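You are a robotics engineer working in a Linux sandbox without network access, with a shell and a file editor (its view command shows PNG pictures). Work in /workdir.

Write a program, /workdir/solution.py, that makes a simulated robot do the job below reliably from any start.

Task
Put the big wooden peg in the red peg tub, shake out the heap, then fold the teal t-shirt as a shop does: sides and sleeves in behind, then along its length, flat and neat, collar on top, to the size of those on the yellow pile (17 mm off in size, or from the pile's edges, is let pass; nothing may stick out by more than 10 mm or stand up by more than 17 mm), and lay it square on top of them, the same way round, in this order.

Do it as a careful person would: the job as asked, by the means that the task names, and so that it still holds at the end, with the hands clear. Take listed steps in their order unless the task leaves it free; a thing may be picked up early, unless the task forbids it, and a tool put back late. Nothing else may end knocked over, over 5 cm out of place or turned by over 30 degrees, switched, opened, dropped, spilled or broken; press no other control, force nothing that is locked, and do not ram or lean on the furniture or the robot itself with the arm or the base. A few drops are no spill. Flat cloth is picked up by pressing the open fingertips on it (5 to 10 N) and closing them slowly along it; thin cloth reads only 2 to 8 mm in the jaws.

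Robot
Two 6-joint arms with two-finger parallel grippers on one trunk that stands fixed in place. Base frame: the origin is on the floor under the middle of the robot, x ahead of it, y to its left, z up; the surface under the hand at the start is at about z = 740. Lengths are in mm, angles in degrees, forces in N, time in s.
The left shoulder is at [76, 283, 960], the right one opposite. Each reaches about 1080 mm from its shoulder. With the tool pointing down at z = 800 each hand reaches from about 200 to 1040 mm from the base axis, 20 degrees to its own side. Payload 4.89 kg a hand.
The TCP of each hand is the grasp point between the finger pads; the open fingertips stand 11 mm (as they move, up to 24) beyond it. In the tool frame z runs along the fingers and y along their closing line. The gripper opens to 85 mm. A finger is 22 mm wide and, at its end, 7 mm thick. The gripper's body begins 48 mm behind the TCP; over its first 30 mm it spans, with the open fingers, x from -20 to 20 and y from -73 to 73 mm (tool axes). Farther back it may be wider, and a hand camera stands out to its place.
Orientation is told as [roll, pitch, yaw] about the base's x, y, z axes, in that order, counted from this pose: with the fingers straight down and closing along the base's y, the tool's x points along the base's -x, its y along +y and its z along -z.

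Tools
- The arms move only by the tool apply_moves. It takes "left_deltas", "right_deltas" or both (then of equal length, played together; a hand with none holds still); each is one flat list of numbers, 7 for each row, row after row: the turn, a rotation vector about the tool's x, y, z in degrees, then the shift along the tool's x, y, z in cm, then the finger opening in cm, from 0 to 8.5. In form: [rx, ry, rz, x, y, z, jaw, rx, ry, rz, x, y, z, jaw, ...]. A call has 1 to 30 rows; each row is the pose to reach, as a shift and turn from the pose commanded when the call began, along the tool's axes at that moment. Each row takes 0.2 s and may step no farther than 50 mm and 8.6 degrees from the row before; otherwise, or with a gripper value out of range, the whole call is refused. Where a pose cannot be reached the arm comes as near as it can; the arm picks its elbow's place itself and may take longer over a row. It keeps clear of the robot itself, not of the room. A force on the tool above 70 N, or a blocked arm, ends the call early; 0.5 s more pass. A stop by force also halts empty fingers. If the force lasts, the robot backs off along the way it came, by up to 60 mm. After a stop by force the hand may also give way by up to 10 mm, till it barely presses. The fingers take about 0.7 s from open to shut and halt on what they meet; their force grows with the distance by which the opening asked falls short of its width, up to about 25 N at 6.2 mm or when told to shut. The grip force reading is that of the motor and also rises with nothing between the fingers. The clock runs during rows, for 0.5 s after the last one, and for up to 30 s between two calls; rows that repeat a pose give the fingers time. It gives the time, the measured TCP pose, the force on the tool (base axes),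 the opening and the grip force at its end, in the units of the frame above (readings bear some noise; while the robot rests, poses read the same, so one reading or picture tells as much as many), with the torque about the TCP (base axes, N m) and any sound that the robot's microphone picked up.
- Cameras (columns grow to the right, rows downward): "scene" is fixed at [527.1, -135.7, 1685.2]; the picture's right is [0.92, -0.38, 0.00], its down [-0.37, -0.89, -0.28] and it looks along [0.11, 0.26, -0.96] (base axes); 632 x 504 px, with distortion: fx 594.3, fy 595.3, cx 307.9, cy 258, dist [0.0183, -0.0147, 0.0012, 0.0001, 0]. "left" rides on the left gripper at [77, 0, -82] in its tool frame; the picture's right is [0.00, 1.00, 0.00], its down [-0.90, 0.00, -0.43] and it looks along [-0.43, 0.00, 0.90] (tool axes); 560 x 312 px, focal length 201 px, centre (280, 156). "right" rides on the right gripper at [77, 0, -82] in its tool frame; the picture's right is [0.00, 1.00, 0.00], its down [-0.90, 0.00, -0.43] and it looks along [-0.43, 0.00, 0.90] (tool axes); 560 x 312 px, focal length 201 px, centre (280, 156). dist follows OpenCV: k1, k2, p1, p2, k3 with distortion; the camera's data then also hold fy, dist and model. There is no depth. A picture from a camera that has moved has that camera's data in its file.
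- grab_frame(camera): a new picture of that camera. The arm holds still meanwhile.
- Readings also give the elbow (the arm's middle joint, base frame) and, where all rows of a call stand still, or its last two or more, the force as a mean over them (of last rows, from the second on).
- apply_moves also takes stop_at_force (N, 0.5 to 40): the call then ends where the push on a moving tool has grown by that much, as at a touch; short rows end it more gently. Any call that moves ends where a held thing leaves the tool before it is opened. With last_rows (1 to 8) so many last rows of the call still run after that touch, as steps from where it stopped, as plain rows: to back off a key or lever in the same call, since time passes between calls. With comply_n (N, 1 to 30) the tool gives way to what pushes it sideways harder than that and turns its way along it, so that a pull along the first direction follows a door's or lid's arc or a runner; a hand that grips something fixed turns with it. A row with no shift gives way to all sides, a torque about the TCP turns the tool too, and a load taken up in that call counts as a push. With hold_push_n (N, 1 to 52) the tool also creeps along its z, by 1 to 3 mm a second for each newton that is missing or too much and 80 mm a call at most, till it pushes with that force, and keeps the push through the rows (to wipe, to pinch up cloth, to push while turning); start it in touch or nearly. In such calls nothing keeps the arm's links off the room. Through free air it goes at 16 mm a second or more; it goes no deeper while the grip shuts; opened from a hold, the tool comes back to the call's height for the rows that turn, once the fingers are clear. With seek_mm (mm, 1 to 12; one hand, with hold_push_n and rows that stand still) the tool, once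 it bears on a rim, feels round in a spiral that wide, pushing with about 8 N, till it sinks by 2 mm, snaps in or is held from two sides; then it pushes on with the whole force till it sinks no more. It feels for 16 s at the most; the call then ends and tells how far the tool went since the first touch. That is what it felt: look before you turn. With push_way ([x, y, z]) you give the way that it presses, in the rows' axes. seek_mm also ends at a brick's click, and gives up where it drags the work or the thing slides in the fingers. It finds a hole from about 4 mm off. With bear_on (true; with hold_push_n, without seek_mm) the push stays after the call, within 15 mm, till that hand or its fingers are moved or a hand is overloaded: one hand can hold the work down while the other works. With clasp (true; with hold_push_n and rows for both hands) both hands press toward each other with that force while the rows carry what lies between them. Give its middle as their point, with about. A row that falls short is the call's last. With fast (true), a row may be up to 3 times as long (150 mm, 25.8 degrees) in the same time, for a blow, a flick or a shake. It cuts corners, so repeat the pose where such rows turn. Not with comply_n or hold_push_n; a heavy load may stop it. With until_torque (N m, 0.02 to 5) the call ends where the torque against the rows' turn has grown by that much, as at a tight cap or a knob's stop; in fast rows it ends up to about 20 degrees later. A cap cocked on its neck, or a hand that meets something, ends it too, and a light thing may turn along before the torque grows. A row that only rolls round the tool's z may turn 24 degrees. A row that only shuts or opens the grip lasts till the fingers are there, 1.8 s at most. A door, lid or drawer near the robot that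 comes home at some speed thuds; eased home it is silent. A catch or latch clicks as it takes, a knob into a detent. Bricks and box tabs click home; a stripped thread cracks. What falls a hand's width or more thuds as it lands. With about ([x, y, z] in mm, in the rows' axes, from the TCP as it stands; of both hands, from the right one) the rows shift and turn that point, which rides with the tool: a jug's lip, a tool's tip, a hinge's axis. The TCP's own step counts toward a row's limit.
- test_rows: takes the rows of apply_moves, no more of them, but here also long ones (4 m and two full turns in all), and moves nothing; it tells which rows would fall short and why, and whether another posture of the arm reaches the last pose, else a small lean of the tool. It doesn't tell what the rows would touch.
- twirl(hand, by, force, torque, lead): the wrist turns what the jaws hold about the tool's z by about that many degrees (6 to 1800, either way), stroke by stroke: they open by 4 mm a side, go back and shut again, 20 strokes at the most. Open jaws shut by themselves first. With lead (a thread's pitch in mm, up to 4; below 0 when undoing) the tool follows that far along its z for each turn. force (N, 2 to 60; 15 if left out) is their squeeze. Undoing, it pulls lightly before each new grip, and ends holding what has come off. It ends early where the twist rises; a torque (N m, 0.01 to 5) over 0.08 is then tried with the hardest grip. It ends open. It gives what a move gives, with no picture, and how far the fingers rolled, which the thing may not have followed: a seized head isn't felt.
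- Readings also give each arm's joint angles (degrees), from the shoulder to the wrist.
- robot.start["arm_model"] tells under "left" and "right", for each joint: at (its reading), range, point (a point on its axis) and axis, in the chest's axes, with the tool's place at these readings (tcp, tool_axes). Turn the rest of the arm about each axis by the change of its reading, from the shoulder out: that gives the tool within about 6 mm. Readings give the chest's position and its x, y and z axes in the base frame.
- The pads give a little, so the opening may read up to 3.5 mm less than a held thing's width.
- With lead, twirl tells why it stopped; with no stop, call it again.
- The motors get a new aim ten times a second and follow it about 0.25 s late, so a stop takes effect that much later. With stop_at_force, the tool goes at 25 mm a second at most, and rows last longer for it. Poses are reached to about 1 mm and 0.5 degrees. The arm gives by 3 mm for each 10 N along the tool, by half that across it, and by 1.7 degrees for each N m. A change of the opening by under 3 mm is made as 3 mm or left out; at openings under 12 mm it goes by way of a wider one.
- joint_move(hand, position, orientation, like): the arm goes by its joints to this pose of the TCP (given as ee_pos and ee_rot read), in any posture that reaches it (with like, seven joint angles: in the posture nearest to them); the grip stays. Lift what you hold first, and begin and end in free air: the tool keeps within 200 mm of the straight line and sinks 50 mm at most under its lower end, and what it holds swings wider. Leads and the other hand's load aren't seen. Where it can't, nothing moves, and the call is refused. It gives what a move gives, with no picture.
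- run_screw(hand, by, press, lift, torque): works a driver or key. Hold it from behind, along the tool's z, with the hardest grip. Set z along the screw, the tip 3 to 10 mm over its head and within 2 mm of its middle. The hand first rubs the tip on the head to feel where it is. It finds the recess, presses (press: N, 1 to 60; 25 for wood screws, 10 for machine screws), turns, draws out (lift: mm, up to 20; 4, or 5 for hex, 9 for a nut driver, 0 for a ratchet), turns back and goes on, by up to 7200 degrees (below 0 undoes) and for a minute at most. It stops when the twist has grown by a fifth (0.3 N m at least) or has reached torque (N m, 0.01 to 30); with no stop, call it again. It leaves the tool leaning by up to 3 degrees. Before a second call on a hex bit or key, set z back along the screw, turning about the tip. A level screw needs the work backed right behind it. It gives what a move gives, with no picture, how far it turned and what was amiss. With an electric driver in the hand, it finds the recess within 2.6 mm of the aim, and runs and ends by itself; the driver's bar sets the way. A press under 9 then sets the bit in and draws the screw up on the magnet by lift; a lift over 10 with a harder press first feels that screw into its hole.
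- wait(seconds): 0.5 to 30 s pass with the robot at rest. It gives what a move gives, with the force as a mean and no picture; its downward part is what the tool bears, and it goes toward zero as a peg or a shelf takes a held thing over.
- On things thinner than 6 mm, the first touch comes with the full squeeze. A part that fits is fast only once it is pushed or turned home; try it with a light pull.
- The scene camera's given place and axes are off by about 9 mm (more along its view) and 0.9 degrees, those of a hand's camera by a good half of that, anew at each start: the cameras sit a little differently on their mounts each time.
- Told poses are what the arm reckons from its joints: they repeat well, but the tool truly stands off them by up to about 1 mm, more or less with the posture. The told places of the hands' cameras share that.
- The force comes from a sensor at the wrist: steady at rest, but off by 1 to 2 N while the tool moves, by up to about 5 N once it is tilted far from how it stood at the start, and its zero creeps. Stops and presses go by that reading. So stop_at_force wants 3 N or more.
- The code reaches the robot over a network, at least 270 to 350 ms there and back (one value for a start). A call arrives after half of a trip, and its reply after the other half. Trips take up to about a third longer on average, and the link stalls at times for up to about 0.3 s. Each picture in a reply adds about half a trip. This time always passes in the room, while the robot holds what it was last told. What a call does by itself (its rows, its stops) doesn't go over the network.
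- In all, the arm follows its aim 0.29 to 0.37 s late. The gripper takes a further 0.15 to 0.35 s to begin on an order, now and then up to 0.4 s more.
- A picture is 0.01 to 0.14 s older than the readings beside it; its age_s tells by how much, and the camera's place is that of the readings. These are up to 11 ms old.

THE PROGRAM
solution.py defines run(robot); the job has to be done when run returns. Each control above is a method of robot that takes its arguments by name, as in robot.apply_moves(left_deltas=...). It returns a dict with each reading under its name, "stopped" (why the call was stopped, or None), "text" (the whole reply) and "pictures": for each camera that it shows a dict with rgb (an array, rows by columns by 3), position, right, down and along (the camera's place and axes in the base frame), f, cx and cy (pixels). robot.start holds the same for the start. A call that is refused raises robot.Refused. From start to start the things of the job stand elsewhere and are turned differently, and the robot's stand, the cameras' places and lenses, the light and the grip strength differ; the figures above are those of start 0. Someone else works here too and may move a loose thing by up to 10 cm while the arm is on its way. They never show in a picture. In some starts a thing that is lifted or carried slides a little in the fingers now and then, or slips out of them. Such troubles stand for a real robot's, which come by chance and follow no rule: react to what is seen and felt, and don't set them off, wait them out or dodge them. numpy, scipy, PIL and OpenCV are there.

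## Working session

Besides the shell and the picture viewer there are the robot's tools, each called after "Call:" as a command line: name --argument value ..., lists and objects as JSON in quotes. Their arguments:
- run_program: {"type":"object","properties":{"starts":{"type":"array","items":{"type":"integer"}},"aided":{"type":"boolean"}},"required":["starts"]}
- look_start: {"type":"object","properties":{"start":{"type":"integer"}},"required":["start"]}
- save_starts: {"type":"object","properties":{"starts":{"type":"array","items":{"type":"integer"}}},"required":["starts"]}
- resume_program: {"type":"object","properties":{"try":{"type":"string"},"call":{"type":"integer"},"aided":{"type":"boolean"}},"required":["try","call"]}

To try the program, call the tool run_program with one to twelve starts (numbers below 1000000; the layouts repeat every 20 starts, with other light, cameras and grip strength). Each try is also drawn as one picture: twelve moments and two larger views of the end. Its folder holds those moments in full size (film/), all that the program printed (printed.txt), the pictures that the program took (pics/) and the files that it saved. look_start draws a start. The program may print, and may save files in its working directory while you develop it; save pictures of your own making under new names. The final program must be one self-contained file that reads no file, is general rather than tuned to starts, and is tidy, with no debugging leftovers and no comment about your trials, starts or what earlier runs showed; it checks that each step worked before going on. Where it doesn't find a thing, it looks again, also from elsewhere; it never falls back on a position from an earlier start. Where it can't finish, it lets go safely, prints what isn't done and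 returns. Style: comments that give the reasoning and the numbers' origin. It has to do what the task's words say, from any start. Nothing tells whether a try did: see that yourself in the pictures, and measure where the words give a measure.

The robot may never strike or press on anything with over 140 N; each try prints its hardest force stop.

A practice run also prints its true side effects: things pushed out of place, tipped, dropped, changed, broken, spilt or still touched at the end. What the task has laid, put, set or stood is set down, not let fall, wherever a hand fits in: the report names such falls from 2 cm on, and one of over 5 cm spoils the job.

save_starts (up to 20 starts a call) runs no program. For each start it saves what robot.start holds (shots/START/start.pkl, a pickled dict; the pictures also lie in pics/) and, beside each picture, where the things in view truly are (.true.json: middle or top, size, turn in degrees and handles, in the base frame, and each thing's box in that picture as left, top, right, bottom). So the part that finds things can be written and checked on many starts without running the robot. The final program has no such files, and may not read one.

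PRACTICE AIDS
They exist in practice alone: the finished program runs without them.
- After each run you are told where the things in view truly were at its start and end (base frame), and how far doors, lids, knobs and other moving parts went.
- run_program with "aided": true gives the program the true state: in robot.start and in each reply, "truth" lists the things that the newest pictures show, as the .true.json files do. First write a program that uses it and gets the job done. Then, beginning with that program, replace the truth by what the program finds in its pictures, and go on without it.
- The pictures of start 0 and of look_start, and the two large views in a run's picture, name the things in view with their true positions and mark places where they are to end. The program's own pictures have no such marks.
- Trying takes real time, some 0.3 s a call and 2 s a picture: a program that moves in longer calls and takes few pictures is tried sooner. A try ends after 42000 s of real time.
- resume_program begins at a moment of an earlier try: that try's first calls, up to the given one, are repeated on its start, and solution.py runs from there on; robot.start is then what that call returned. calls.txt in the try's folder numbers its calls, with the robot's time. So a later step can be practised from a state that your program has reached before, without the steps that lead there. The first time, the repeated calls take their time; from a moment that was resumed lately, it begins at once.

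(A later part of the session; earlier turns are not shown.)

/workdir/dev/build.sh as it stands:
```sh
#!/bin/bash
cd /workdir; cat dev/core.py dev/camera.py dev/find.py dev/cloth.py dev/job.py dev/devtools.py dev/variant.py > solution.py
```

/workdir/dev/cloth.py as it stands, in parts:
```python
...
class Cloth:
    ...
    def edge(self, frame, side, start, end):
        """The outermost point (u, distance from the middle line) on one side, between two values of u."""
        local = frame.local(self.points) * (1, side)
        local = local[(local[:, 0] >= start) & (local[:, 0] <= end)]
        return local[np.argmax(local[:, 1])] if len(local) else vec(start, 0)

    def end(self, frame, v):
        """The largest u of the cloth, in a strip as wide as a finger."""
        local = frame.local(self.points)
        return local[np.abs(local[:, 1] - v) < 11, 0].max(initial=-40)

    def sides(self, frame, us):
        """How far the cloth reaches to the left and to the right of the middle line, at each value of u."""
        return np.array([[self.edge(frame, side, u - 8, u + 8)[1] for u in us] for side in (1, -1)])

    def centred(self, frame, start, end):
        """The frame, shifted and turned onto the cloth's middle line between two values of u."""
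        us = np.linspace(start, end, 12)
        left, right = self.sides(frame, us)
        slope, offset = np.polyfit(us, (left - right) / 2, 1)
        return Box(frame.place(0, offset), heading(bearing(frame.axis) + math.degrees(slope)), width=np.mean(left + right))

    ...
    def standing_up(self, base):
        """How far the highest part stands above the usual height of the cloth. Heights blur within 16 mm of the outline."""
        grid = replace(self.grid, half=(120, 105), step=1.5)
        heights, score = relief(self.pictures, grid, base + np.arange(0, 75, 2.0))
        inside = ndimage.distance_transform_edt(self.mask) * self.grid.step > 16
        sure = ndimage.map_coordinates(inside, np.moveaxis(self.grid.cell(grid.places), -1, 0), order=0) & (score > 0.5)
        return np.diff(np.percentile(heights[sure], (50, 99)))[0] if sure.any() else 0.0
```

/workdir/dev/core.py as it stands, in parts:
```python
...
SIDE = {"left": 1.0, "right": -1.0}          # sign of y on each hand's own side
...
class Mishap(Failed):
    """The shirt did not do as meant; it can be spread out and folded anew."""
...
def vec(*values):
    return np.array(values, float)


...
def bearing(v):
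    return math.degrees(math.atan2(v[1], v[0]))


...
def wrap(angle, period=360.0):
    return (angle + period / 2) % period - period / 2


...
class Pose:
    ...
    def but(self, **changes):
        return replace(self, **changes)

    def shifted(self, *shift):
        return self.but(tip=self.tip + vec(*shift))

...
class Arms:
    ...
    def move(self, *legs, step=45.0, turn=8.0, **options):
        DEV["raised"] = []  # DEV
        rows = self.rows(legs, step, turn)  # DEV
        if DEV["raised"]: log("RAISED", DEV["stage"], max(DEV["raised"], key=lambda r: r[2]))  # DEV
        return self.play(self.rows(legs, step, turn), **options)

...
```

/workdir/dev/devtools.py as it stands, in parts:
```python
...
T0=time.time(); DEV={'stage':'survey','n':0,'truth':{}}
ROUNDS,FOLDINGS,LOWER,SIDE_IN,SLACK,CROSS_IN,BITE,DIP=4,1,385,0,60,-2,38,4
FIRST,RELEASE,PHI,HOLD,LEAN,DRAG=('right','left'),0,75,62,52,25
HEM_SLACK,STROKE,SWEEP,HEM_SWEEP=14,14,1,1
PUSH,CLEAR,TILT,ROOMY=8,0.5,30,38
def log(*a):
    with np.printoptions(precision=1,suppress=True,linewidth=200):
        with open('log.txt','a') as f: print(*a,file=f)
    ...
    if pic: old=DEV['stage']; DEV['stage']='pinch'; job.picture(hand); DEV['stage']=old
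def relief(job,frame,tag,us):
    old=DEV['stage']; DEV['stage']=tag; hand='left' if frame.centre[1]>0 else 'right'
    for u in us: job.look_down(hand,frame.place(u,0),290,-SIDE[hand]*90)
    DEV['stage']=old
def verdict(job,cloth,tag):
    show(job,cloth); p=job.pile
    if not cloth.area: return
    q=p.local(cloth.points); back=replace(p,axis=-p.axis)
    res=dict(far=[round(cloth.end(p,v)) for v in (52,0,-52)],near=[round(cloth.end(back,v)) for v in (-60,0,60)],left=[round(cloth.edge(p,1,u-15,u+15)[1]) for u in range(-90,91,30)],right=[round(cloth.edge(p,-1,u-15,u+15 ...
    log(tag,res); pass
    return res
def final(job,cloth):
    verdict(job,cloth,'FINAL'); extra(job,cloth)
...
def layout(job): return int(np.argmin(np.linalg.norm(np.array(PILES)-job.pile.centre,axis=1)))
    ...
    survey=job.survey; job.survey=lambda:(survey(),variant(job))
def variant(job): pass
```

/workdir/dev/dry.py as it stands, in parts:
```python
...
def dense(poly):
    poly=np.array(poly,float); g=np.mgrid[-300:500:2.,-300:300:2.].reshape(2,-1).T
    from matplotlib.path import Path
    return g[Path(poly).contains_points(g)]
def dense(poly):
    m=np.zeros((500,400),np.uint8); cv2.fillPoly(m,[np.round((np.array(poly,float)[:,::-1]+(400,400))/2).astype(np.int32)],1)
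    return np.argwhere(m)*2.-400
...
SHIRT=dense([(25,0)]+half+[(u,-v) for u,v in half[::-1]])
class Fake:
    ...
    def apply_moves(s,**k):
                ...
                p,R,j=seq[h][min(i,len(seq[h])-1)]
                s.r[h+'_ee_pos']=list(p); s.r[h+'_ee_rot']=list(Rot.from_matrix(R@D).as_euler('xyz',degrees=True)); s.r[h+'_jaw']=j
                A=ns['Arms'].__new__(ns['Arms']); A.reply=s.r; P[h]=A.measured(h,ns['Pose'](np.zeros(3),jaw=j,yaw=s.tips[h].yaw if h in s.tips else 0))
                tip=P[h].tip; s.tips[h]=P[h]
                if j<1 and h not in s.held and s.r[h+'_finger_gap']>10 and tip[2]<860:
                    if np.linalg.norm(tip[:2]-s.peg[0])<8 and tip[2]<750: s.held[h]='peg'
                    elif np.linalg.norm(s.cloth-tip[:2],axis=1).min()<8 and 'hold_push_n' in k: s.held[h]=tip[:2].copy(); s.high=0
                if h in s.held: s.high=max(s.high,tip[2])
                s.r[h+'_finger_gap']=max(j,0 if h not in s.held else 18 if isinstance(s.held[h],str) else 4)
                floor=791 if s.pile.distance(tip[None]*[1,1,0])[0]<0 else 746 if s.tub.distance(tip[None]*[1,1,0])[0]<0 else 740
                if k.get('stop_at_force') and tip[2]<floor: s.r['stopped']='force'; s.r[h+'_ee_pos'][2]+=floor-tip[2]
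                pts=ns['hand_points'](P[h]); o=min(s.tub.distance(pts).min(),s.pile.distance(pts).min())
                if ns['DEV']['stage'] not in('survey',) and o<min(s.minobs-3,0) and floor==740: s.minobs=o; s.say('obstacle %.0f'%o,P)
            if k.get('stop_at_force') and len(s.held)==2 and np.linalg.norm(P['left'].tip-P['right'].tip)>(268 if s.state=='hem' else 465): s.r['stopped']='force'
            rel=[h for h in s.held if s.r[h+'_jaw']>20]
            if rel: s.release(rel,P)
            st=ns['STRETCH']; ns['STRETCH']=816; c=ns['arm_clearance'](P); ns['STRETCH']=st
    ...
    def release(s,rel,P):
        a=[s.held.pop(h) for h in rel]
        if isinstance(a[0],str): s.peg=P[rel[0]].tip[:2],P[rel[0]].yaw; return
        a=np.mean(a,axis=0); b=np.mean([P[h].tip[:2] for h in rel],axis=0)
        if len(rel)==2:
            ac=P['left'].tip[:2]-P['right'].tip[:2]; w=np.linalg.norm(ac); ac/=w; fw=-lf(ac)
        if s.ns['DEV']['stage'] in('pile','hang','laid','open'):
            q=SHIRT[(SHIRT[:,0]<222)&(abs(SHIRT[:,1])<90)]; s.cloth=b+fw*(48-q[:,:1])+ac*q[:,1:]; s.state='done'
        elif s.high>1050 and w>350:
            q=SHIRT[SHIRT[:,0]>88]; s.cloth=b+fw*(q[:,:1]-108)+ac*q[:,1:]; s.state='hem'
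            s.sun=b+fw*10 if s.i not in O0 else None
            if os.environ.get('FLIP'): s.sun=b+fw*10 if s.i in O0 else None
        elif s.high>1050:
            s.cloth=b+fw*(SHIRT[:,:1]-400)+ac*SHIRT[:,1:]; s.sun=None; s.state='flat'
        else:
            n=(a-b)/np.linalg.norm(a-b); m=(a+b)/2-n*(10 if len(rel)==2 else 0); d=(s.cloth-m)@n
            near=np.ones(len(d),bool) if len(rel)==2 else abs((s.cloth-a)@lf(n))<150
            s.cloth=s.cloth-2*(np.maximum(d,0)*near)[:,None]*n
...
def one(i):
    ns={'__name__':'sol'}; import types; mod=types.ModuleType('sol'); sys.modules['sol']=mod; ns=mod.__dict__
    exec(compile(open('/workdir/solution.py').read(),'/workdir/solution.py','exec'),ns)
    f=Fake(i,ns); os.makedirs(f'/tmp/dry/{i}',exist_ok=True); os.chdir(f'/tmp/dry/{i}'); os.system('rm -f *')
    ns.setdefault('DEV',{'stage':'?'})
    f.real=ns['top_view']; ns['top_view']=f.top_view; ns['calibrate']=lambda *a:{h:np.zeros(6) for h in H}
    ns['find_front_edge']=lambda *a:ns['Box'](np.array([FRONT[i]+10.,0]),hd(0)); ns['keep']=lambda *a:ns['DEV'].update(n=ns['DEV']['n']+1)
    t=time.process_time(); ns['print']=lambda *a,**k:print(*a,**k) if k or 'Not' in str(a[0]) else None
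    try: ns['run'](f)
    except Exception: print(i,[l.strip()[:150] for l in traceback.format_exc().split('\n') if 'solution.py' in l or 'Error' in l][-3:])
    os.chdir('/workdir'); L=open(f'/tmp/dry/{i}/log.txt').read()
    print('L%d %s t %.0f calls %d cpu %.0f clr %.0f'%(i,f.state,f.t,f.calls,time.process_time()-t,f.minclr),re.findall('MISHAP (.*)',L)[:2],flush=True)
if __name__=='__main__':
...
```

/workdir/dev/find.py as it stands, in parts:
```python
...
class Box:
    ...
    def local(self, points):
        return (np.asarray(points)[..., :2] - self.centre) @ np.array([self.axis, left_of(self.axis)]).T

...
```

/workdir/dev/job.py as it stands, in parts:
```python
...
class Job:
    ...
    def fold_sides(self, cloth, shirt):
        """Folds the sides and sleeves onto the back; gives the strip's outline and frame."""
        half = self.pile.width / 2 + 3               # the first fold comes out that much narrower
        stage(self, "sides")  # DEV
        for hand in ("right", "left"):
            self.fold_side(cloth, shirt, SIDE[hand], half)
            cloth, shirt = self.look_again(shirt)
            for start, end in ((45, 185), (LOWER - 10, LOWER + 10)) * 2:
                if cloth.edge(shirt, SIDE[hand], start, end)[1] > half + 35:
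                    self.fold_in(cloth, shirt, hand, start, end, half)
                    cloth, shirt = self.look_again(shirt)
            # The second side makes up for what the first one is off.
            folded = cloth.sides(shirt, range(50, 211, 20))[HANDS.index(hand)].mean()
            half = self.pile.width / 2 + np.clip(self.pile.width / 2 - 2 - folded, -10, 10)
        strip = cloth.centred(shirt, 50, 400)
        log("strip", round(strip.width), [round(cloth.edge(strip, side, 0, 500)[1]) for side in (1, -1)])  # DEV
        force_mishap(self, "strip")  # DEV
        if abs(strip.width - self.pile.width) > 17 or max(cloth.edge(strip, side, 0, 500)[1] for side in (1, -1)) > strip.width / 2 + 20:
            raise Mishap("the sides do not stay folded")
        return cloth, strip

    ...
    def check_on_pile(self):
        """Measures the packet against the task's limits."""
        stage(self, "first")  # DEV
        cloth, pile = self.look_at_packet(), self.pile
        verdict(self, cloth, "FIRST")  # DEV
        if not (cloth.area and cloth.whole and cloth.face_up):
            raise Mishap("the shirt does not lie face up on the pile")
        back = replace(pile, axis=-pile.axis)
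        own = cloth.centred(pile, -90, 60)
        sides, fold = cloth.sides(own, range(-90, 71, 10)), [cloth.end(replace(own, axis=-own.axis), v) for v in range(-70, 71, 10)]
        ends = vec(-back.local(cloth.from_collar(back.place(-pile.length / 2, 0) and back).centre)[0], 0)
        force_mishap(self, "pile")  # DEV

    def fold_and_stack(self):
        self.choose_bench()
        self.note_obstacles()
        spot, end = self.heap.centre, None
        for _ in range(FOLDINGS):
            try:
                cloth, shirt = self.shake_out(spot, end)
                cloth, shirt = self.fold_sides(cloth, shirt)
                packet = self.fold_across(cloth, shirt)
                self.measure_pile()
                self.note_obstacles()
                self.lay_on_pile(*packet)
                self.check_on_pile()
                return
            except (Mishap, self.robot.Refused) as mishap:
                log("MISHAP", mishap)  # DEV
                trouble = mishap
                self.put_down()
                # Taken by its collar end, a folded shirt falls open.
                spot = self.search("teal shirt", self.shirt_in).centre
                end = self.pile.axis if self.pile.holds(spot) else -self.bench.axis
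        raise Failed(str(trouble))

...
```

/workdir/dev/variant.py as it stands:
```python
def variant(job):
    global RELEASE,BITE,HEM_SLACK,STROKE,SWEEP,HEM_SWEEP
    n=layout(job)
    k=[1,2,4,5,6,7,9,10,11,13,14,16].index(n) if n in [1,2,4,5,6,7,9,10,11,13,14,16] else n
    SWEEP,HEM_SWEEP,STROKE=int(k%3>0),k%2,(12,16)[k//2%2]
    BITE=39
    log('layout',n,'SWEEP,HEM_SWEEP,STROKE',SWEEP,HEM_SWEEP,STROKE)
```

```bash
cd /workdir && python3 - <<'E'
def sub(old, new, path='dev/job.py'):
    s=open(path).read(); assert s.count(old)==1, (s.count(old), old[:70]); open(path,'w').write(s.replace(old,new))
def cut(a,b,new,path='dev/job.py'):
    s=open(path).read(); i=s.index(a); j=s.index(b,i); open(path,'w').write(s[:i]+new+s[j:])
sub("if abs(strip.width - self.pile.width) > 17 or max(cloth.edge(strip, side, 0, 500)[1] for side in (1, -1)) > strip.width / 2 + 20:",
    "if abs(strip.width - self.pile.width) > 15 or np.abs(strip.local(cloth.points)[:, 1]).max() > strip.width / 2 + 15:")
cut("        back = replace(pile, axis=-pile.axis)\n        own","    def fold_and_stack(self):",'''        size = vec(pile.length + 10, pile.width + 5)         # the yellow shirts' rounded rims lie outside the outline seen
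        own = cloth.centred(pile, -90, 60)
        placed = pile.local(cloth.points)
        straight = [*cloth.sides(own, range(-90, 71, 10)), [cloth.end(replace(own, axis=-own.axis), v) for v in range(-70, 71, 10)]]
        faults = {"is off in size": (np.abs(np.ptp(own.local(cloth.points), axis=0) - size).max(), 17),
                  "is off the pile's edges": (np.abs([placed.max(axis=0) - size / 2, placed.min(axis=0) + size / 2]).max(), 17),
                  "sticks out": (max(np.max(edge) - np.median(edge) for edge in straight), 10),
                  "stands up": (cloth.standing_up(pile.top) + 2, 17)}        # the pictures round a peak off by 2 mm
        log("VERDICT", np.ptp(own.local(cloth.points), axis=0), placed.max(axis=0), placed.min(axis=0), "turn %.1f" % wrap(bearing(own.axis) - bearing(pile.axis)), [round(f[0], 1) for f in faults.values()])  # DEV
        force_mishap(self, "pile")  # DEV
        for fault, (amount, limit) in faults.items():
            if amount > limit:
                raise Mishap(f"the folded shirt {fault} by {amount:.0f} mm")

''')
d='dev/devtools.py'
cut("ROUNDS,FOLDINGS","PUSH,CLEAR",'''ROUNDS,FOLDINGS,LOWER,CROSS_IN,BITE,DIP=5,2,385,-9,39,4
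PHI,HOLD,LEAN,DRAG,HEM_SLACK=75,72,52,25,15
''',d)
cut("def relief(job","def verdict(job",'''def force_mishap(job,where):
    if DEV.get('force')==where: DEV['force']=None; raise Mishap('forced at '+where)
def force_slip(job,stage,above,hand):
    carry=job.carry
    def slipping(*legs,**k):
        if DEV['stage'] in stage and job.arms.pose[hand].tip[2]>job.table+above and k.get('stop_at_force') and DEV.get('slips',0)==0:
            DEV['seen']=DEV.get('seen',0)+1
            if DEV['seen']==DEV.get('nth',1):
                DEV['slips']=1; job.arms.move({hand:job.arms.pose[hand].but(jaw=30.)}); job.arms.move({hand:job.arms.pose[hand].shifted(0,SIDE[hand]*50,30)}); raise Mishap('forced slip')
        return carry(*legs,**k)
    job.carry=slipping
''',d)
cut("def final(job","PILES=","",d)
open('dev/variant.py','w').write('''def variant(job):
    global CROSS_IN,HOLD
    n=layout(job)
    CROSS_IN,HOLD=((-9,72),(-15,84))[n in (3,5,6,12,17,18,1,4,9,10)]
    DEV['force']={3:'strip',13:'strip',12:'packet',2:None,17:None}.get(n,'pile')
    if n==17: force_slip(job,('pinch','pile'),150,'left')
    if n==2: DEV['nth']=2; force_slip(job,('spread',),150,'right')
    log('layout',n,'CROSS_IN,HOLD',CROSS_IN,HOLD,DEV['force'])
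''')
f='dev/dry.py'
sub("q=SHIRT[(SHIRT[:,0]<222)&(abs(SHIRT[:,1])<90)]; s.cloth=b+fw*(48-q[:,:1])+ac*q[:,1:]; s.state='done'","q=SHIRT[(SHIRT[:,0]<226)&(abs(SHIRT[:,1])<92)]; s.cloth=b+fw*(s.ns['HOLD']-8-q[:,:1])+ac*q[:,1:]; s.state='done'; s.sun=b-fw*100",f)
sub("if s.ns['DEV']['stage'] in('pile','hang','laid','open'):","if len(rel)==1 and s.high>900: s.cloth=b+dense([(0,0),(-100,70),(-380,120),(-420,-60),(-120,-60)]); s.sun=None; s.state='mess'\n        elif s.ns['DEV']['stage'] in('pile','hang','laid','open','pinch'):",f)
sub("        if isinstance(a[0],str):","        if len(rel)==1 and s.held and s.high>880: return\n        if isinstance(a[0],str):",f)
sub("s.r[h+'_finger_gap']=max(j,0 if h not in s.held else 18 if isinstance(s.held[h],str) else 4)","s.r[h+'_finger_gap']=max(j,0 if h not in s.held else 18 if isinstance(s.held[h],str) else 6)",f)
sub("    t=time.process_time();","    ns['Cloth'].standing_up=lambda *a:8.\n    t=time.process_time();",f)
sub("re.findall('MISHAP (.*)',L)[:2]","re.findall('MISHAP (.*)',L)[:3],re.findall('RAISED (.*)',L)[:3],L.count('== spread')",f)
E
dev/build.sh; time python3 dev/dry.py 2>&1 | cut -c1-260 | head -70
```

```text
L1 done t 472 calls 163 cpu 26 clr 56 ['forced at pile'] [] 6
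L0 done t 479 calls 164 cpu 27 clr 56 ['forced at pile'] [] 6
L2 done t 335 calls 118 cpu 15 clr 56 ['forced slip'] [] 5
L3 done t 391 calls 132 cpu 20 clr 56 ['forced at strip'] [] 6
L4 done t 475 calls 164 cpu 29 clr 56 ['forced at pile'] [] 6
L5 done t 476 calls 163 cpu 33 clr 56 ['forced at pile'] [] 6
L6 done t 473 calls 163 cpu 26 clr 54 ['forced at pile'] [] 6
L7 done t 476 calls 164 cpu 25 clr 56 ['forced at pile'] [] 6
L8 done t 472 calls 164 cpu 25 clr 56 ['forced at pile'] [] 6
L9 done t 477 calls 164 cpu 26 clr 56 ['forced at pile'] [] 6
L10 done t 471 calls 163 cpu 28 clr 57 ['forced at pile'] [] 6
L11 done t 472 calls 164 cpu 24 clr 55 ['forced at pile'] [] 6
L12 done t 409 calls 139 cpu 20 clr 56 ['forced at packet'] [] 6
L13 done t 385 calls 131 cpu 18 clr 56 ['forced at strip'] [] 6
L15 done t 470 calls 164 cpu 23 clr 55 ['forced at pile'] [] 6
L14 done t 466 calls 163 cpu 35 clr 56 ['forced at pile'] [] 6
L16 done t 479 calls 164 cpu 23 clr 56 ['forced at pile'] [] 6
L17 done t 447 calls 158 cpu 21 clr 56 ['forced slip'] [] 6
L18 done t 468 calls 163 cpu 23 clr 57 ['forced at pile'] [] 6
L19 done t 473 calls 163 cpu 28 clr 55 ['forced at pile'] [] 6
real	4m16.644s
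user	8m13.047s
sys	0m3.810s
```

```bash
cd /workdir && for i in 0 4 5 19 3 13 18; do echo "L$i: $(grep -A3 'MISHAP forced' /tmp/dry/$i/log.txt | head -0)$(awk '/MISHAP forced/{f=1} f&&/pinched/{print; exit}' /tmp/dry/$i/log.txt | sed 's/F\[[^]]*\]//g' | cut -c1-150)"; done; for i in $(seq 0 19); do echo -n "L$i:"; grep "^fold side" /tmp/dry/$i/log.txt | head -2 | awk '{printf " %s",$4}'; grep -c "fold in" /tmp/dry/$i/log.txt | tr '\n' ' ' | sed 's/^/ in/'; done; echo; for r in runs/020_*; do echo -n "${r: -3}:"; grep "^fold side" $r/log.txt | awk '{printf " %s",$4}'; echo -n "; "; done
```

```text
L0:     pinched t 287.7 w15 | l [755, -344, 802] y-22 l[33, -14]  gap 6 | r [775, -453, 802] y62 l[15, 28]  gap 6 clr 59
L4:     pinched t 284.9 w16 | l [819, -198, 802] y-7 l[36, -4]  gap 6 | r [866, -298, 802] y77 l[7, 31]  gap 6 clr 59
L5:     pinched t 284.0 w19 | l [759, -172, 802] y-7 l[36, -4]  gap 6 | r [806, -272, 802] y77 l[7, 31]  gap 6 clr 59
L19:     pinched t 282.2 w17 | l [779, -246, 802] y-0 l[36, 0]  gap 6 | r [838, -340, 802] y84 l[3, 32]  gap 6 clr 59
L3:     pinched t 201.1 w10 | l [478, 46, 747] y31 l[-24, -14]  gap 6 | r [475, -93, 748] y-33 l[-27, 17]  gap 6 clr 59
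L13:     pinched t 197.6 w9 | l [429, 27, 749] y32 l[-34, -21]  gap 6 | r [426, -112, 744] y-31 l[-10, 6]  gap 6 clr 59
L18:     pinched t 278.8 w13 | l [762, -158, 802] y-42 l[27, -24]  gap 6 | r [743, -267, 802] y42 l[24, 22]  gap 6 clr 59
L0: 1700.0 1399.0 in0 L1: 413.0 2078.0 in0 L2: 10.0 130.0 in0 L3: 162.0 112.0 in0 L4: 889.0 3819.0 in0 L5: 666.0 7814.0 in0 L6: 2.0 17.0 in0 L7: 555.0 893.0 in0 L8: 195.0 162.0 in0 L9: 157.0 402.0 in0 L10: 1960.0 402.0 in0 L11: 165.0 559.0 in0 L12: 27.0 17.0 in0 L13: 145.0 145.0 in0 L14: 2551.0 2661.0 in0 L15: 482.0 1211.0 in0 L16: 157.0 402.0 in0 L17: 248.0 419.0 in0 L18: 401.0 1327.0 in0 L19: 1160.0 1640.0 in0 
261: 162.0 1633.0; 262: 11.0 401.0; 264: 888.0 2853.0; 265: 917.0 1934.0; 266: 2.0 0.0; 267: 684.0 1044.0; 269: 799.0 404.0; 270: 0.0 275.0; 271: 2541.0 2661.0; 273:; 274: 845.0 259.0; 276: 220.0 162.0; 
```

Call:
run_program --starts '[280,282,283,285,286,288,292,293,295,297,298,299]' --aided true

```text
start 280: the program ran to its end; ended at 564 s after 234 calls; force stops 0; side effects: none; picture: runs/021_start280/film.png
truly, at the start (base frame, mm): big wooden peg middle [618.0, 34.0, 748.0], turned -111.0 degrees; tub top [664.0, 274.0, 744.0], turned -102.0 degrees; teal t-shirt middle [741.0, -142.0, 772.0], its own corners (two of the hem, then the upper outer ends) [[745.0, -221.0, 741.0], [737.0, -149.0, 741.0], [839.0, -93.0, 741.0], [664.0, -197.0, 741.0]], the middle of its top edge [763.0, -58.0, 745.0], 20% lying open; red peg tub middle [664.0, 274.0, 760.0], turned -102.0 degrees; folded yellow t-shirt middle [704.0, -410.0, 781.0], turned -80.0 degrees; folded yellow t-shirt middle [699.0, -417.0, 760.0], turned -83.0 degrees; airing board middle [703.0, -415.0, 745.0], turned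 -81.0 degrees
truly, at the end (base frame, mm): big wooden peg middle [665.0, 273.0, 752.0], turned 168.0 degrees; tub top [664.0, 274.0, 744.0], turned -102.0 degrees; teal t-shirt middle [687.0, -407.0, 806.0], its own corners (two of the hem, then the upper outer ends) [[767.0, -381.0, 801.0], [774.0, -413.0, 803.0], [728.0, -375.0, 815.0], [718.0, -457.0, 800.0]], the middle of its top edge [790.0, -401.0, 793.0], 26% lying open; red peg tub middle [664.0, 274.0, 760.0], turned -102.0 degrees; folded yellow t-shirt middle [704.0, -410.0, 781.0], turned -80.0 degrees; folded yellow t-shirt middle [699.0, -417.0, 760.0], turned -83.0 degrees; airing board middle [703.0, -415.0, 745.0], turned -81.0 degrees

start 282: the program ran to its end; ended at 266 s after 105 calls; force stops 0; side effects: none; picture: runs/021_start282/film.png
truly, at the start (base frame, mm): big wooden peg middle [476.0, 229.0, 748.0], turned -119.0 degrees; tub top [551.0, 404.0, 744.0], turned -89.0 degrees; teal t-shirt middle [609.0, 2.0, 772.0], its own corners (two of the hem, then the upper outer ends) [[605.0, 81.0, 741.0], [613.0, 9.0, 741.0], [511.0, -48.0, 741.0], [686.0, 57.0, 741.0]], the middle of its top edge [587.0, -82.0, 745.0], 20% lying open; red peg tub middle [551.0, 404.0, 760.0], turned -89.0 degrees; folded yellow t-shirt middle [555.0, -330.0, 781.0], turned -77.0 degrees; folded yellow t-shirt middle [551.0, -337.0, 760.0], turned -79.0 degrees; airing board middle [555.0, -335.0, 745.0], turned -78.0 degrees
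truly, at the end (base frame, mm): big wooden peg middle [550.0, 403.0, 752.0], turned -180.0 degrees; tub top [551.0, 404.0, 744.0], turned -89.0 degrees; teal t-shirt middle [650.0, 114.0, 746.0], its own corners (two of the hem, then the upper outer ends) [[497.0, -93.0, 747.0], [788.0, -90.0, 742.0], [884.0, 190.0, 767.0], [412.0, 213.0, 741.0]], the middle of its top edge [658.0, 261.0, 742.0], 80% lying open; folded yellow t-shirt middle [555.0, -330.0, 781.0], turned -77.0 degrees; folded yellow t-shirt middle [551.0, -337.0, 760.0], turned -79.0 degrees; airing board middle [555.0, -335.0, 745.0], turned -78.0 degrees; red peg tub middle [551.0, 404.0, 760.0], turned -89.0 degrees
Not done: fold the shirt and lay it on the pile (the shirt does not come to lie flat).

start 283: the program ran to its end; ended at 408 s after 153 calls; force stops 0; side effects: none; picture: runs/021_start283/film.png
truly, at the start (base frame, mm): big wooden peg middle [420.0, 135.0, 748.0], turned -65.0 degrees; tub top [453.0, 322.0, 744.0], turned -95.0 degrees; teal t-shirt middle [541.0, -92.0, 772.0], its own corners (two of the hem, then the upper outer ends) [[545.0, -171.0, 741.0], [536.0, -99.0, 741.0], [639.0, -43.0, 741.0], [464.0, -147.0, 741.0]], the middle of its top edge [563.0, -8.0, 745.0], 20% lying open; red peg tub middle [453.0, 322.0, 760.0], turned -95.0 degrees
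truly, at the end (base frame, mm): big wooden peg middle [455.0, 322.0, 752.0], turned -5.0 degrees; tub top [453.0, 322.0, 744.0], turned -95.0 degrees; teal t-shirt middle [649.0, -20.0, 744.0], its own corners (two of the hem, then the upper outer ends) [[872.0, 146.0, 743.0], [878.0, -164.0, 753.0], [533.0, -170.0, 765.0], [525.0, 152.0, 761.0]], the middle of its top edge [454.0, -27.0, 742.0], 92% lying open; red peg tub middle [453.0, 322.0, 760.0], turned -95.0 degrees; folded yellow t-shirt middle [557.0, -484.0, 781.0], turned -106.0 degrees; folded yellow t-shirt middle [550.0, -488.0, 760.0], turned -109.0 degrees; airing board middle [554.0, -488.0, 745.0], turned -108.0 degrees
Not done: fold the shirt and lay it on the pile (the shirt does not come to lie flat).

start 285: the program ran to its end; ended at 559 s after 237 calls; force stops 0; side effects: none; picture: runs/021_start285/film.png
truly, at the start (base frame, mm): big wooden peg middle [634.0, 290.0, 748.0], turned -114.0 degrees; tub top [712.0, 475.0, 744.0], turned -101.0 degrees; teal t-shirt middle [759.0, 52.0, 772.0], its own corners (two of the hem, then the upper outer ends) [[755.0, 131.0, 741.0], [763.0, 59.0, 741.0], [661.0, 2.0, 741.0], [836.0, 107.0, 741.0]], the middle of its top edge [737.0, -32.0, 745.0], 20% lying open; red peg tub middle [712.0, 475.0, 760.0], turned -101.0 degrees
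truly, at the end (base frame, mm): big wooden peg middle [708.0, 476.0, 752.0], turned 169.0 degrees; tub top [712.0, 475.0, 744.0], turned -101.0 degrees; teal t-shirt middle [709.0, -249.0, 805.0], its own corners (two of the hem, then the upper outer ends) [[778.0, -172.0, 796.0], [793.0, -228.0, 803.0], [756.0, -223.0, 800.0], [739.0, -282.0, 800.0]], the middle of its top edge [808.0, -202.0, 793.0], 27% lying open; folded yellow t-shirt middle [725.0, -249.0, 781.0], turned -65.0 degrees; folded yellow t-shirt middle [722.0, -256.0, 760.0], turned -67.0 degrees; airing board middle [726.0, -254.0, 745.0], turned -66.0 degrees; red peg tub middle [712.0, 475.0, 760.0], turned -101.0 degrees

start 286: the program ran to its end; ended at 516 s after 205 calls; force stops 0; side effects: none; picture: runs/021_start286/film.png
truly, at the start (base frame, mm): big wooden peg middle [445.0, 244.0, 748.0], turned -87.0 degrees; tub top [519.0, 401.0, 744.0], turned -91.0 degrees; teal t-shirt middle [559.0, 2.0, 772.0], its own corners (two of the hem, then the upper outer ends) [[555.0, 81.0, 741.0], [563.0, 9.0, 741.0], [461.0, -48.0, 741.0], [636.0, 57.0, 741.0]], the middle of its top edge [537.0, -82.0, 745.0], 20% lying open; red peg tub middle [519.0, 401.0, 760.0], turned -91.0 degrees; folded yellow t-shirt middle [536.0, -334.0, 781.0], turned -68.0 degrees; folded yellow t-shirt middle [533.0, -342.0, 760.0], turned -71.0 degrees; airing board middle [536.0, -339.0, 745.0], turned -69.0 degrees
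truly, at the end (base frame, mm): big wooden peg middle [519.0, 400.0, 752.0], turned -1.0 degrees; tub top [519.0, 401.0, 744.0], turned -91.0 degrees; teal t-shirt middle [551.0, 48.0, 743.0], its own corners (two of the hem, then the upper outer ends) [[780.0, 207.0, 746.0], [771.0, -106.0, 751.0], [428.0, -135.0, 755.0], [440.0, 288.0, 748.0]], the middle of its top edge [356.0, 49.0, 742.0], 98% lying open; folded yellow t-shirt middle [536.0, -334.0, 781.0], turned -68.0 degrees; folded yellow t-shirt middle [533.0, -342.0, 760.0], turned -71.0 degrees; red peg tub middle [519.0, 401.0, 760.0], turned -91.0 degrees; airing board middle [536.0, -339.0, 745.0], turned -69.0 degrees
Not done: fold the shirt and lay it on the pile (the shirt does not come to lie flat).

start 288: the program ran to its end; ended at 455 s after 185 calls; force stops 0; side effects: none; picture: runs/021_start288/film.png
truly, at the start (base frame, mm): big wooden peg middle [463.0, 213.0, 748.0], turned -98.0 degrees; tub top [538.0, 402.0, 744.0], turned -77.0 degrees; teal t-shirt middle [591.0, 8.0, 772.0], its own corners (two of the hem, then the upper outer ends) [[595.0, -71.0, 741.0], [587.0, 1.0, 741.0], [689.0, 57.0, 741.0], [514.0, -47.0, 741.0]], the middle of its top edge [613.0, 92.0, 745.0], 20% lying open; red peg tub middle [538.0, 402.0, 760.0], turned -77.0 degrees; folded yellow t-shirt middle [634.0, -281.0, 781.0], turned -113.0 degrees; folded yellow t-shirt middle [627.0, -284.0, 760.0], turned -116.0 degrees; airing board middle [631.0, -285.0, 745.0], turned -115.0 degrees
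truly, at the end (base frame, mm): big wooden peg middle [538.0, 403.0, 752.0], turned -167.0 degrees; tub top [538.0, 402.0, 744.0], turned -77.0 degrees; teal t-shirt middle [629.0, -271.0, 807.0], its own corners (two of the hem, then the upper outer ends) [[721.0, -292.0, 805.0], [676.0, -318.0, 816.0], [679.0, -275.0, 825.0], [688.0, -281.0, 809.0]], the middle of its top edge [712.0, -308.0, 797.0], 26% lying open; red peg tub middle [538.0, 402.0, 760.0], turned -77.0 degrees; folded yellow t-shirt middle [635.0, -277.0, 781.0], turned -115.0 degrees; folded yellow t-shirt middle [627.0, -280.0, 760.0], turned -117.0 degrees; airing board middle [631.0, -281.0, 745.0], turned -116.0 degrees
Not done: fold the shirt and lay it on the pile (forced at pile).

start 292: the program ran to its end; ended at 545 s after 219 calls; force stops 0; side effects: none; picture: runs/021_start292/film.png
truly, at the start (base frame, mm): big wooden peg middle [492.0, 115.0, 748.0], turned -82.0 degrees; tub top [571.0, 312.0, 744.0], turned -91.0 degrees; teal t-shirt middle [591.0, -92.0, 772.0], its own corners (two of the hem, then the upper outer ends) [[595.0, -171.0, 741.0], [586.0, -99.0, 741.0], [689.0, -43.0, 741.0], [514.0, -147.0, 741.0]], the middle of its top edge [613.0, -8.0, 745.0], 20% lying open; red peg tub middle [571.0, 312.0, 760.0], turned -91.0 degrees; folded yellow t-shirt middle [575.0, -373.0, 781.0], turned -78.0 degrees; folded yellow t-shirt middle [571.0, -380.0, 760.0], turned -81.0 degrees; airing board middle [575.0, -378.0, 745.0], turned -79.0 degrees
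truly, at the end (base frame, mm): big wooden peg middle [573.0, 313.0, 752.0], turned -1.0 degrees; tub top [571.0, 312.0, 744.0], turned -91.0 degrees; teal t-shirt middle [564.0, -368.0, 805.0], its own corners (two of the hem, then the upper outer ends) [[642.0, -300.0, 793.0], [634.0, -410.0, 793.0], [612.0, -383.0, 798.0], [612.0, -308.0, 809.0]], the middle of its top edge [673.0, -326.0, 793.0], 30% lying open; folded yellow t-shirt middle [576.0, -373.0, 781.0], turned -78.0 degrees; folded yellow t-shirt middle [571.0, -380.0, 760.0], turned -81.0 degrees; red peg tub middle [571.0, 312.0, 760.0], turned -91.0 degrees; airing board middle [575.0, -378.0, 745.0], turned -79.0 degrees
Not done: fold the shirt and lay it on the pile (the folded shirt is off in size by 21 mm).

start 293: the program ran to its end; ended at 397 s after 150 calls; force stops 0; side effects: none; picture: runs/021_start293/film.png
truly, at the start (base frame, mm): big wooden peg middle [465.0, 67.0, 748.0], turned -97.0 degrees; tub top [576.0, 265.0, 744.0], turned -59.0 degrees; teal t-shirt middle [609.0, -148.0, 772.0], its own corners (two of the hem, then the upper outer ends) [[605.0, -69.0, 741.0], [613.0, -141.0, 741.0], [511.0, -198.0, 741.0], [686.0, -93.0, 741.0]], the middle of its top edge [587.0, -232.0, 745.0], 20% lying open; red peg tub middle [576.0, 265.0, 760.0], turned -59.0 degrees; folded yellow t-shirt middle [610.0, -442.0, 781.0], turned -109.0 degrees; folded yellow t-shirt middle [603.0, -446.0, 760.0], turned -111.0 degrees; airing board middle [607.0, -446.0, 745.0], turned -110.0 degrees
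truly, at the end (base frame, mm): big wooden peg middle [575.0, 264.0, 752.0], turned -150.0 degrees; tub top [576.0, 265.0, 744.0], turned -59.0 degrees; teal t-shirt middle [632.0, -39.0, 750.0], its own corners (two of the hem, then the upper outer ends) [[536.0, 140.0, 755.0], [792.0, 150.0, 763.0], [806.0, -137.0, 741.0], [441.0, -141.0, 741.0]], the middle of its top edge [627.0, -149.0, 742.0], 70% lying open; folded yellow t-shirt middle [610.0, -442.0, 781.0], turned -109.0 degrees; red peg tub middle [576.0, 265.0, 760.0], turned -59.0 degrees; folded yellow t-shirt middle [603.0, -446.0, 760.0], turned -111.0 degrees; airing board middle [607.0, -446.0, 745.0], turned -110.0 degrees
Not done: fold the shirt and lay it on the pile (the shirt does not come to lie flat).

start 295: the program ran to its end; ended at 530 s after 209 calls; force stops 0; side effects: none; picture: runs/021_start295/film.png
truly, at the start (base frame, mm): big wooden peg middle [567.0, 110.0, 748.0], turned -97.0 degrees; tub top [682.0, 318.0, 744.0], turned -119.0 degrees; teal t-shirt middle [691.0, -92.0, 772.0], its own corners (two of the hem, then the upper outer ends) [[695.0, -171.0, 741.0], [686.0, -99.0, 741.0], [789.0, -43.0, 741.0], [614.0, -147.0, 741.0]], the middle of its top edge [713.0, -8.0, 745.0], 20% lying open; red peg tub middle [682.0, 318.0, 760.0], turned -119.0 degrees; folded yellow t-shirt middle [722.0, -347.0, 781.0], turned -75.0 degrees; folded yellow t-shirt middle [718.0, -354.0, 760.0], turned -78.0 degrees; airing board middle [722.0, -352.0, 745.0], turned -76.0 degrees
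truly, at the end (base frame, mm): big wooden peg middle [684.0, 315.0, 752.0], turned -29.0 degrees; tub top [682.0, 318.0, 744.0], turned -119.0 degrees; teal t-shirt middle [792.0, 3.0, 746.0], its own corners (two of the hem, then the upper outer ends) [[740.0, -37.0, 758.0], [905.0, 178.0, 741.0], [604.0, 157.0, 748.0], [848.0, -169.0, 741.0]], the middle of its top edge [651.0, -100.0, 742.0], 65% lying open; red peg tub middle [682.0, 318.0, 760.0], turned -119.0 degrees; folded yellow t-shirt middle [723.0, -347.0, 781.0], turned -75.0 degrees; folded yellow t-shirt middle [719.0, -354.0, 760.0], turned -78.0 degrees; airing board middle [722.0, -352.0, 745.0], turned -76.0 degrees
Not done: fold the shirt and lay it on the pile (the shirt does not come to lie flat).

start 297: the program ran to its end; ended at 516 s after 189 calls; force stops 0; side effects: none; picture: runs/021_start297/film.png
truly, at the start (base frame, mm): big wooden peg middle [502.0, 260.0, 748.0], turned 26.0 degrees; tub top [650.0, 463.0, 744.0], turned -118.0 degrees; teal t-shirt middle [641.0, 58.0, 772.0], its own corners (two of the hem, then the upper outer ends) [[645.0, -21.0, 741.0], [637.0, 51.0, 741.0], [739.0, 107.0, 741.0], [564.0, 3.0, 741.0]], the middle of its top edge [663.0, 142.0, 745.0], 20% lying open; folded yellow t-shirt middle [673.0, -226.0, 781.0], turned -82.0 degrees; folded yellow t-shirt middle [669.0, -232.0, 760.0], turned -85.0 degrees; airing board middle [673.0, -231.0, 745.0], turned -84.0 degrees; red peg tub middle [650.0, 463.0, 760.0], turned -118.0 degrees
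truly, at the end (base frame, mm): big wooden peg middle [651.0, 462.0, 752.0], turned -27.0 degrees; tub top [650.0, 463.0, 744.0], turned -118.0 degrees; teal t-shirt middle [761.0, 177.0, 746.0], its own corners (two of the hem, then the upper outer ends) [[562.0, 5.0, 744.0], [553.0, 323.0, 753.0], [895.0, 261.0, 744.0], [906.0, 7.0, 748.0]], the middle of its top edge [811.0, 231.0, 762.0], 75% lying open; folded yellow t-shirt middle [673.0, -226.0, 781.0], turned -82.0 degrees; folded yellow t-shirt middle [669.0, -232.0, 760.0], turned -85.0 degrees; red peg tub middle [650.0, 463.0, 760.0], turned -118.0 degrees; airing board middle [673.0, -231.0, 745.0], turned -84.0 degrees
Not done: fold the shirt and lay it on the pile (the shirt does not come to lie flat).

start 298: the program ran to its end; ended at 603 s after 245 calls; force stops 0; side effects: none; picture: runs/021_start298/film.png
truly, at the start (base frame, mm): big wooden peg middle [560.0, 277.0, 748.0], turned -84.0 degrees; tub top [692.0, 484.0, 744.0], turned -101.0 degrees; teal t-shirt middle [709.0, 52.0, 772.0], its own corners (two of the hem, then the upper outer ends) [[705.0, 131.0, 741.0], [713.0, 59.0, 741.0], [611.0, 2.0, 741.0], [786.0, 107.0, 741.0]], the middle of its top edge [687.0, -32.0, 745.0], 20% lying open; red peg tub middle [692.0, 484.0, 760.0], turned -101.0 degrees; folded yellow t-shirt middle [690.0, -202.0, 781.0], turned -100.0 degrees; folded yellow t-shirt middle [683.0, -207.0, 760.0], turned -103.0 degrees; airing board middle [688.0, -207.0, 745.0], turned -101.0 degrees
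truly, at the end (base frame, mm): big wooden peg middle [693.0, 484.0, 752.0], turned -11.0 degrees; tub top [692.0, 484.0, 744.0], turned -101.0 degrees; teal t-shirt middle [664.0, -185.0, 803.0], its own corners (two of the hem, then the upper outer ends) [[755.0, -154.0, 796.0], [599.0, -91.0, 762.0], [694.0, -254.0, 793.0], [749.0, -170.0, 798.0]], the middle of its top edge [789.0, -213.0, 793.0], 33% lying open; folded yellow t-shirt middle [689.0, -203.0, 781.0], turned -100.0 degrees; folded yellow t-shirt middle [683.0, -208.0, 760.0], turned -103.0 degrees; airing board middle [688.0, -207.0, 745.0], turned -101.0 degrees; red peg tub middle [692.0, 484.0, 760.0], turned -101.0 degrees
Not done: fold the shirt and lay it on the pile (the folded shirt is off in size by 30 mm).

start 299: the program ran to its end; ended at 645 s after 258 calls; force stops 0; side effects: none; picture: runs/021_start299/film.png
truly, at the start (base frame, mm): big wooden peg middle [619.0, 162.0, 748.0], turned -83.0 degrees; tub top [762.0, 360.0, 744.0], turned -118.0 degrees; teal t-shirt middle [759.0, -48.0, 772.0], its own corners (two of the hem, then the upper outer ends) [[755.0, 31.0, 741.0], [763.0, -41.0, 741.0], [661.0, -98.0, 741.0], [836.0, 7.0, 741.0]], the middle of its top edge [737.0, -132.0, 745.0], 20% lying open; folded yellow t-shirt middle [755.0, -327.0, 781.0], turned -58.0 degrees; folded yellow t-shirt middle [753.0, -335.0, 760.0], turned -61.0 degrees; airing board middle [756.0, -332.0, 745.0], turned -59.0 degrees; red peg tub middle [762.0, 360.0, 760.0], turned -118.0 degrees
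truly, at the end (base frame, mm): big wooden peg middle [762.0, 359.0, 752.0], turned -29.0 degrees; tub top [762.0, 360.0, 744.0], turned -118.0 degrees; teal t-shirt middle [752.0, -340.0, 805.0], its own corners (two of the hem, then the upper outer ends) [[783.0, -261.0, 803.0], [835.0, -333.0, 800.0], [840.0, -358.0, 801.0], [793.0, -275.0, 810.0]], the middle of its top edge [851.0, -275.0, 793.0], 30% lying open; folded yellow t-shirt middle [756.0, -327.0, 781.0], turned -58.0 degrees; folded yellow t-shirt middle [754.0, -335.0, 760.0], turned -61.0 degrees; red peg tub middle [762.0, 360.0, 760.0], turned -118.0 degrees; airing board middle [756.0, -332.0, 745.0], turned -59.0 degrees
Not done: fold the shirt and lay it on the pile (the folded shirt is off in size by 24 mm).
```

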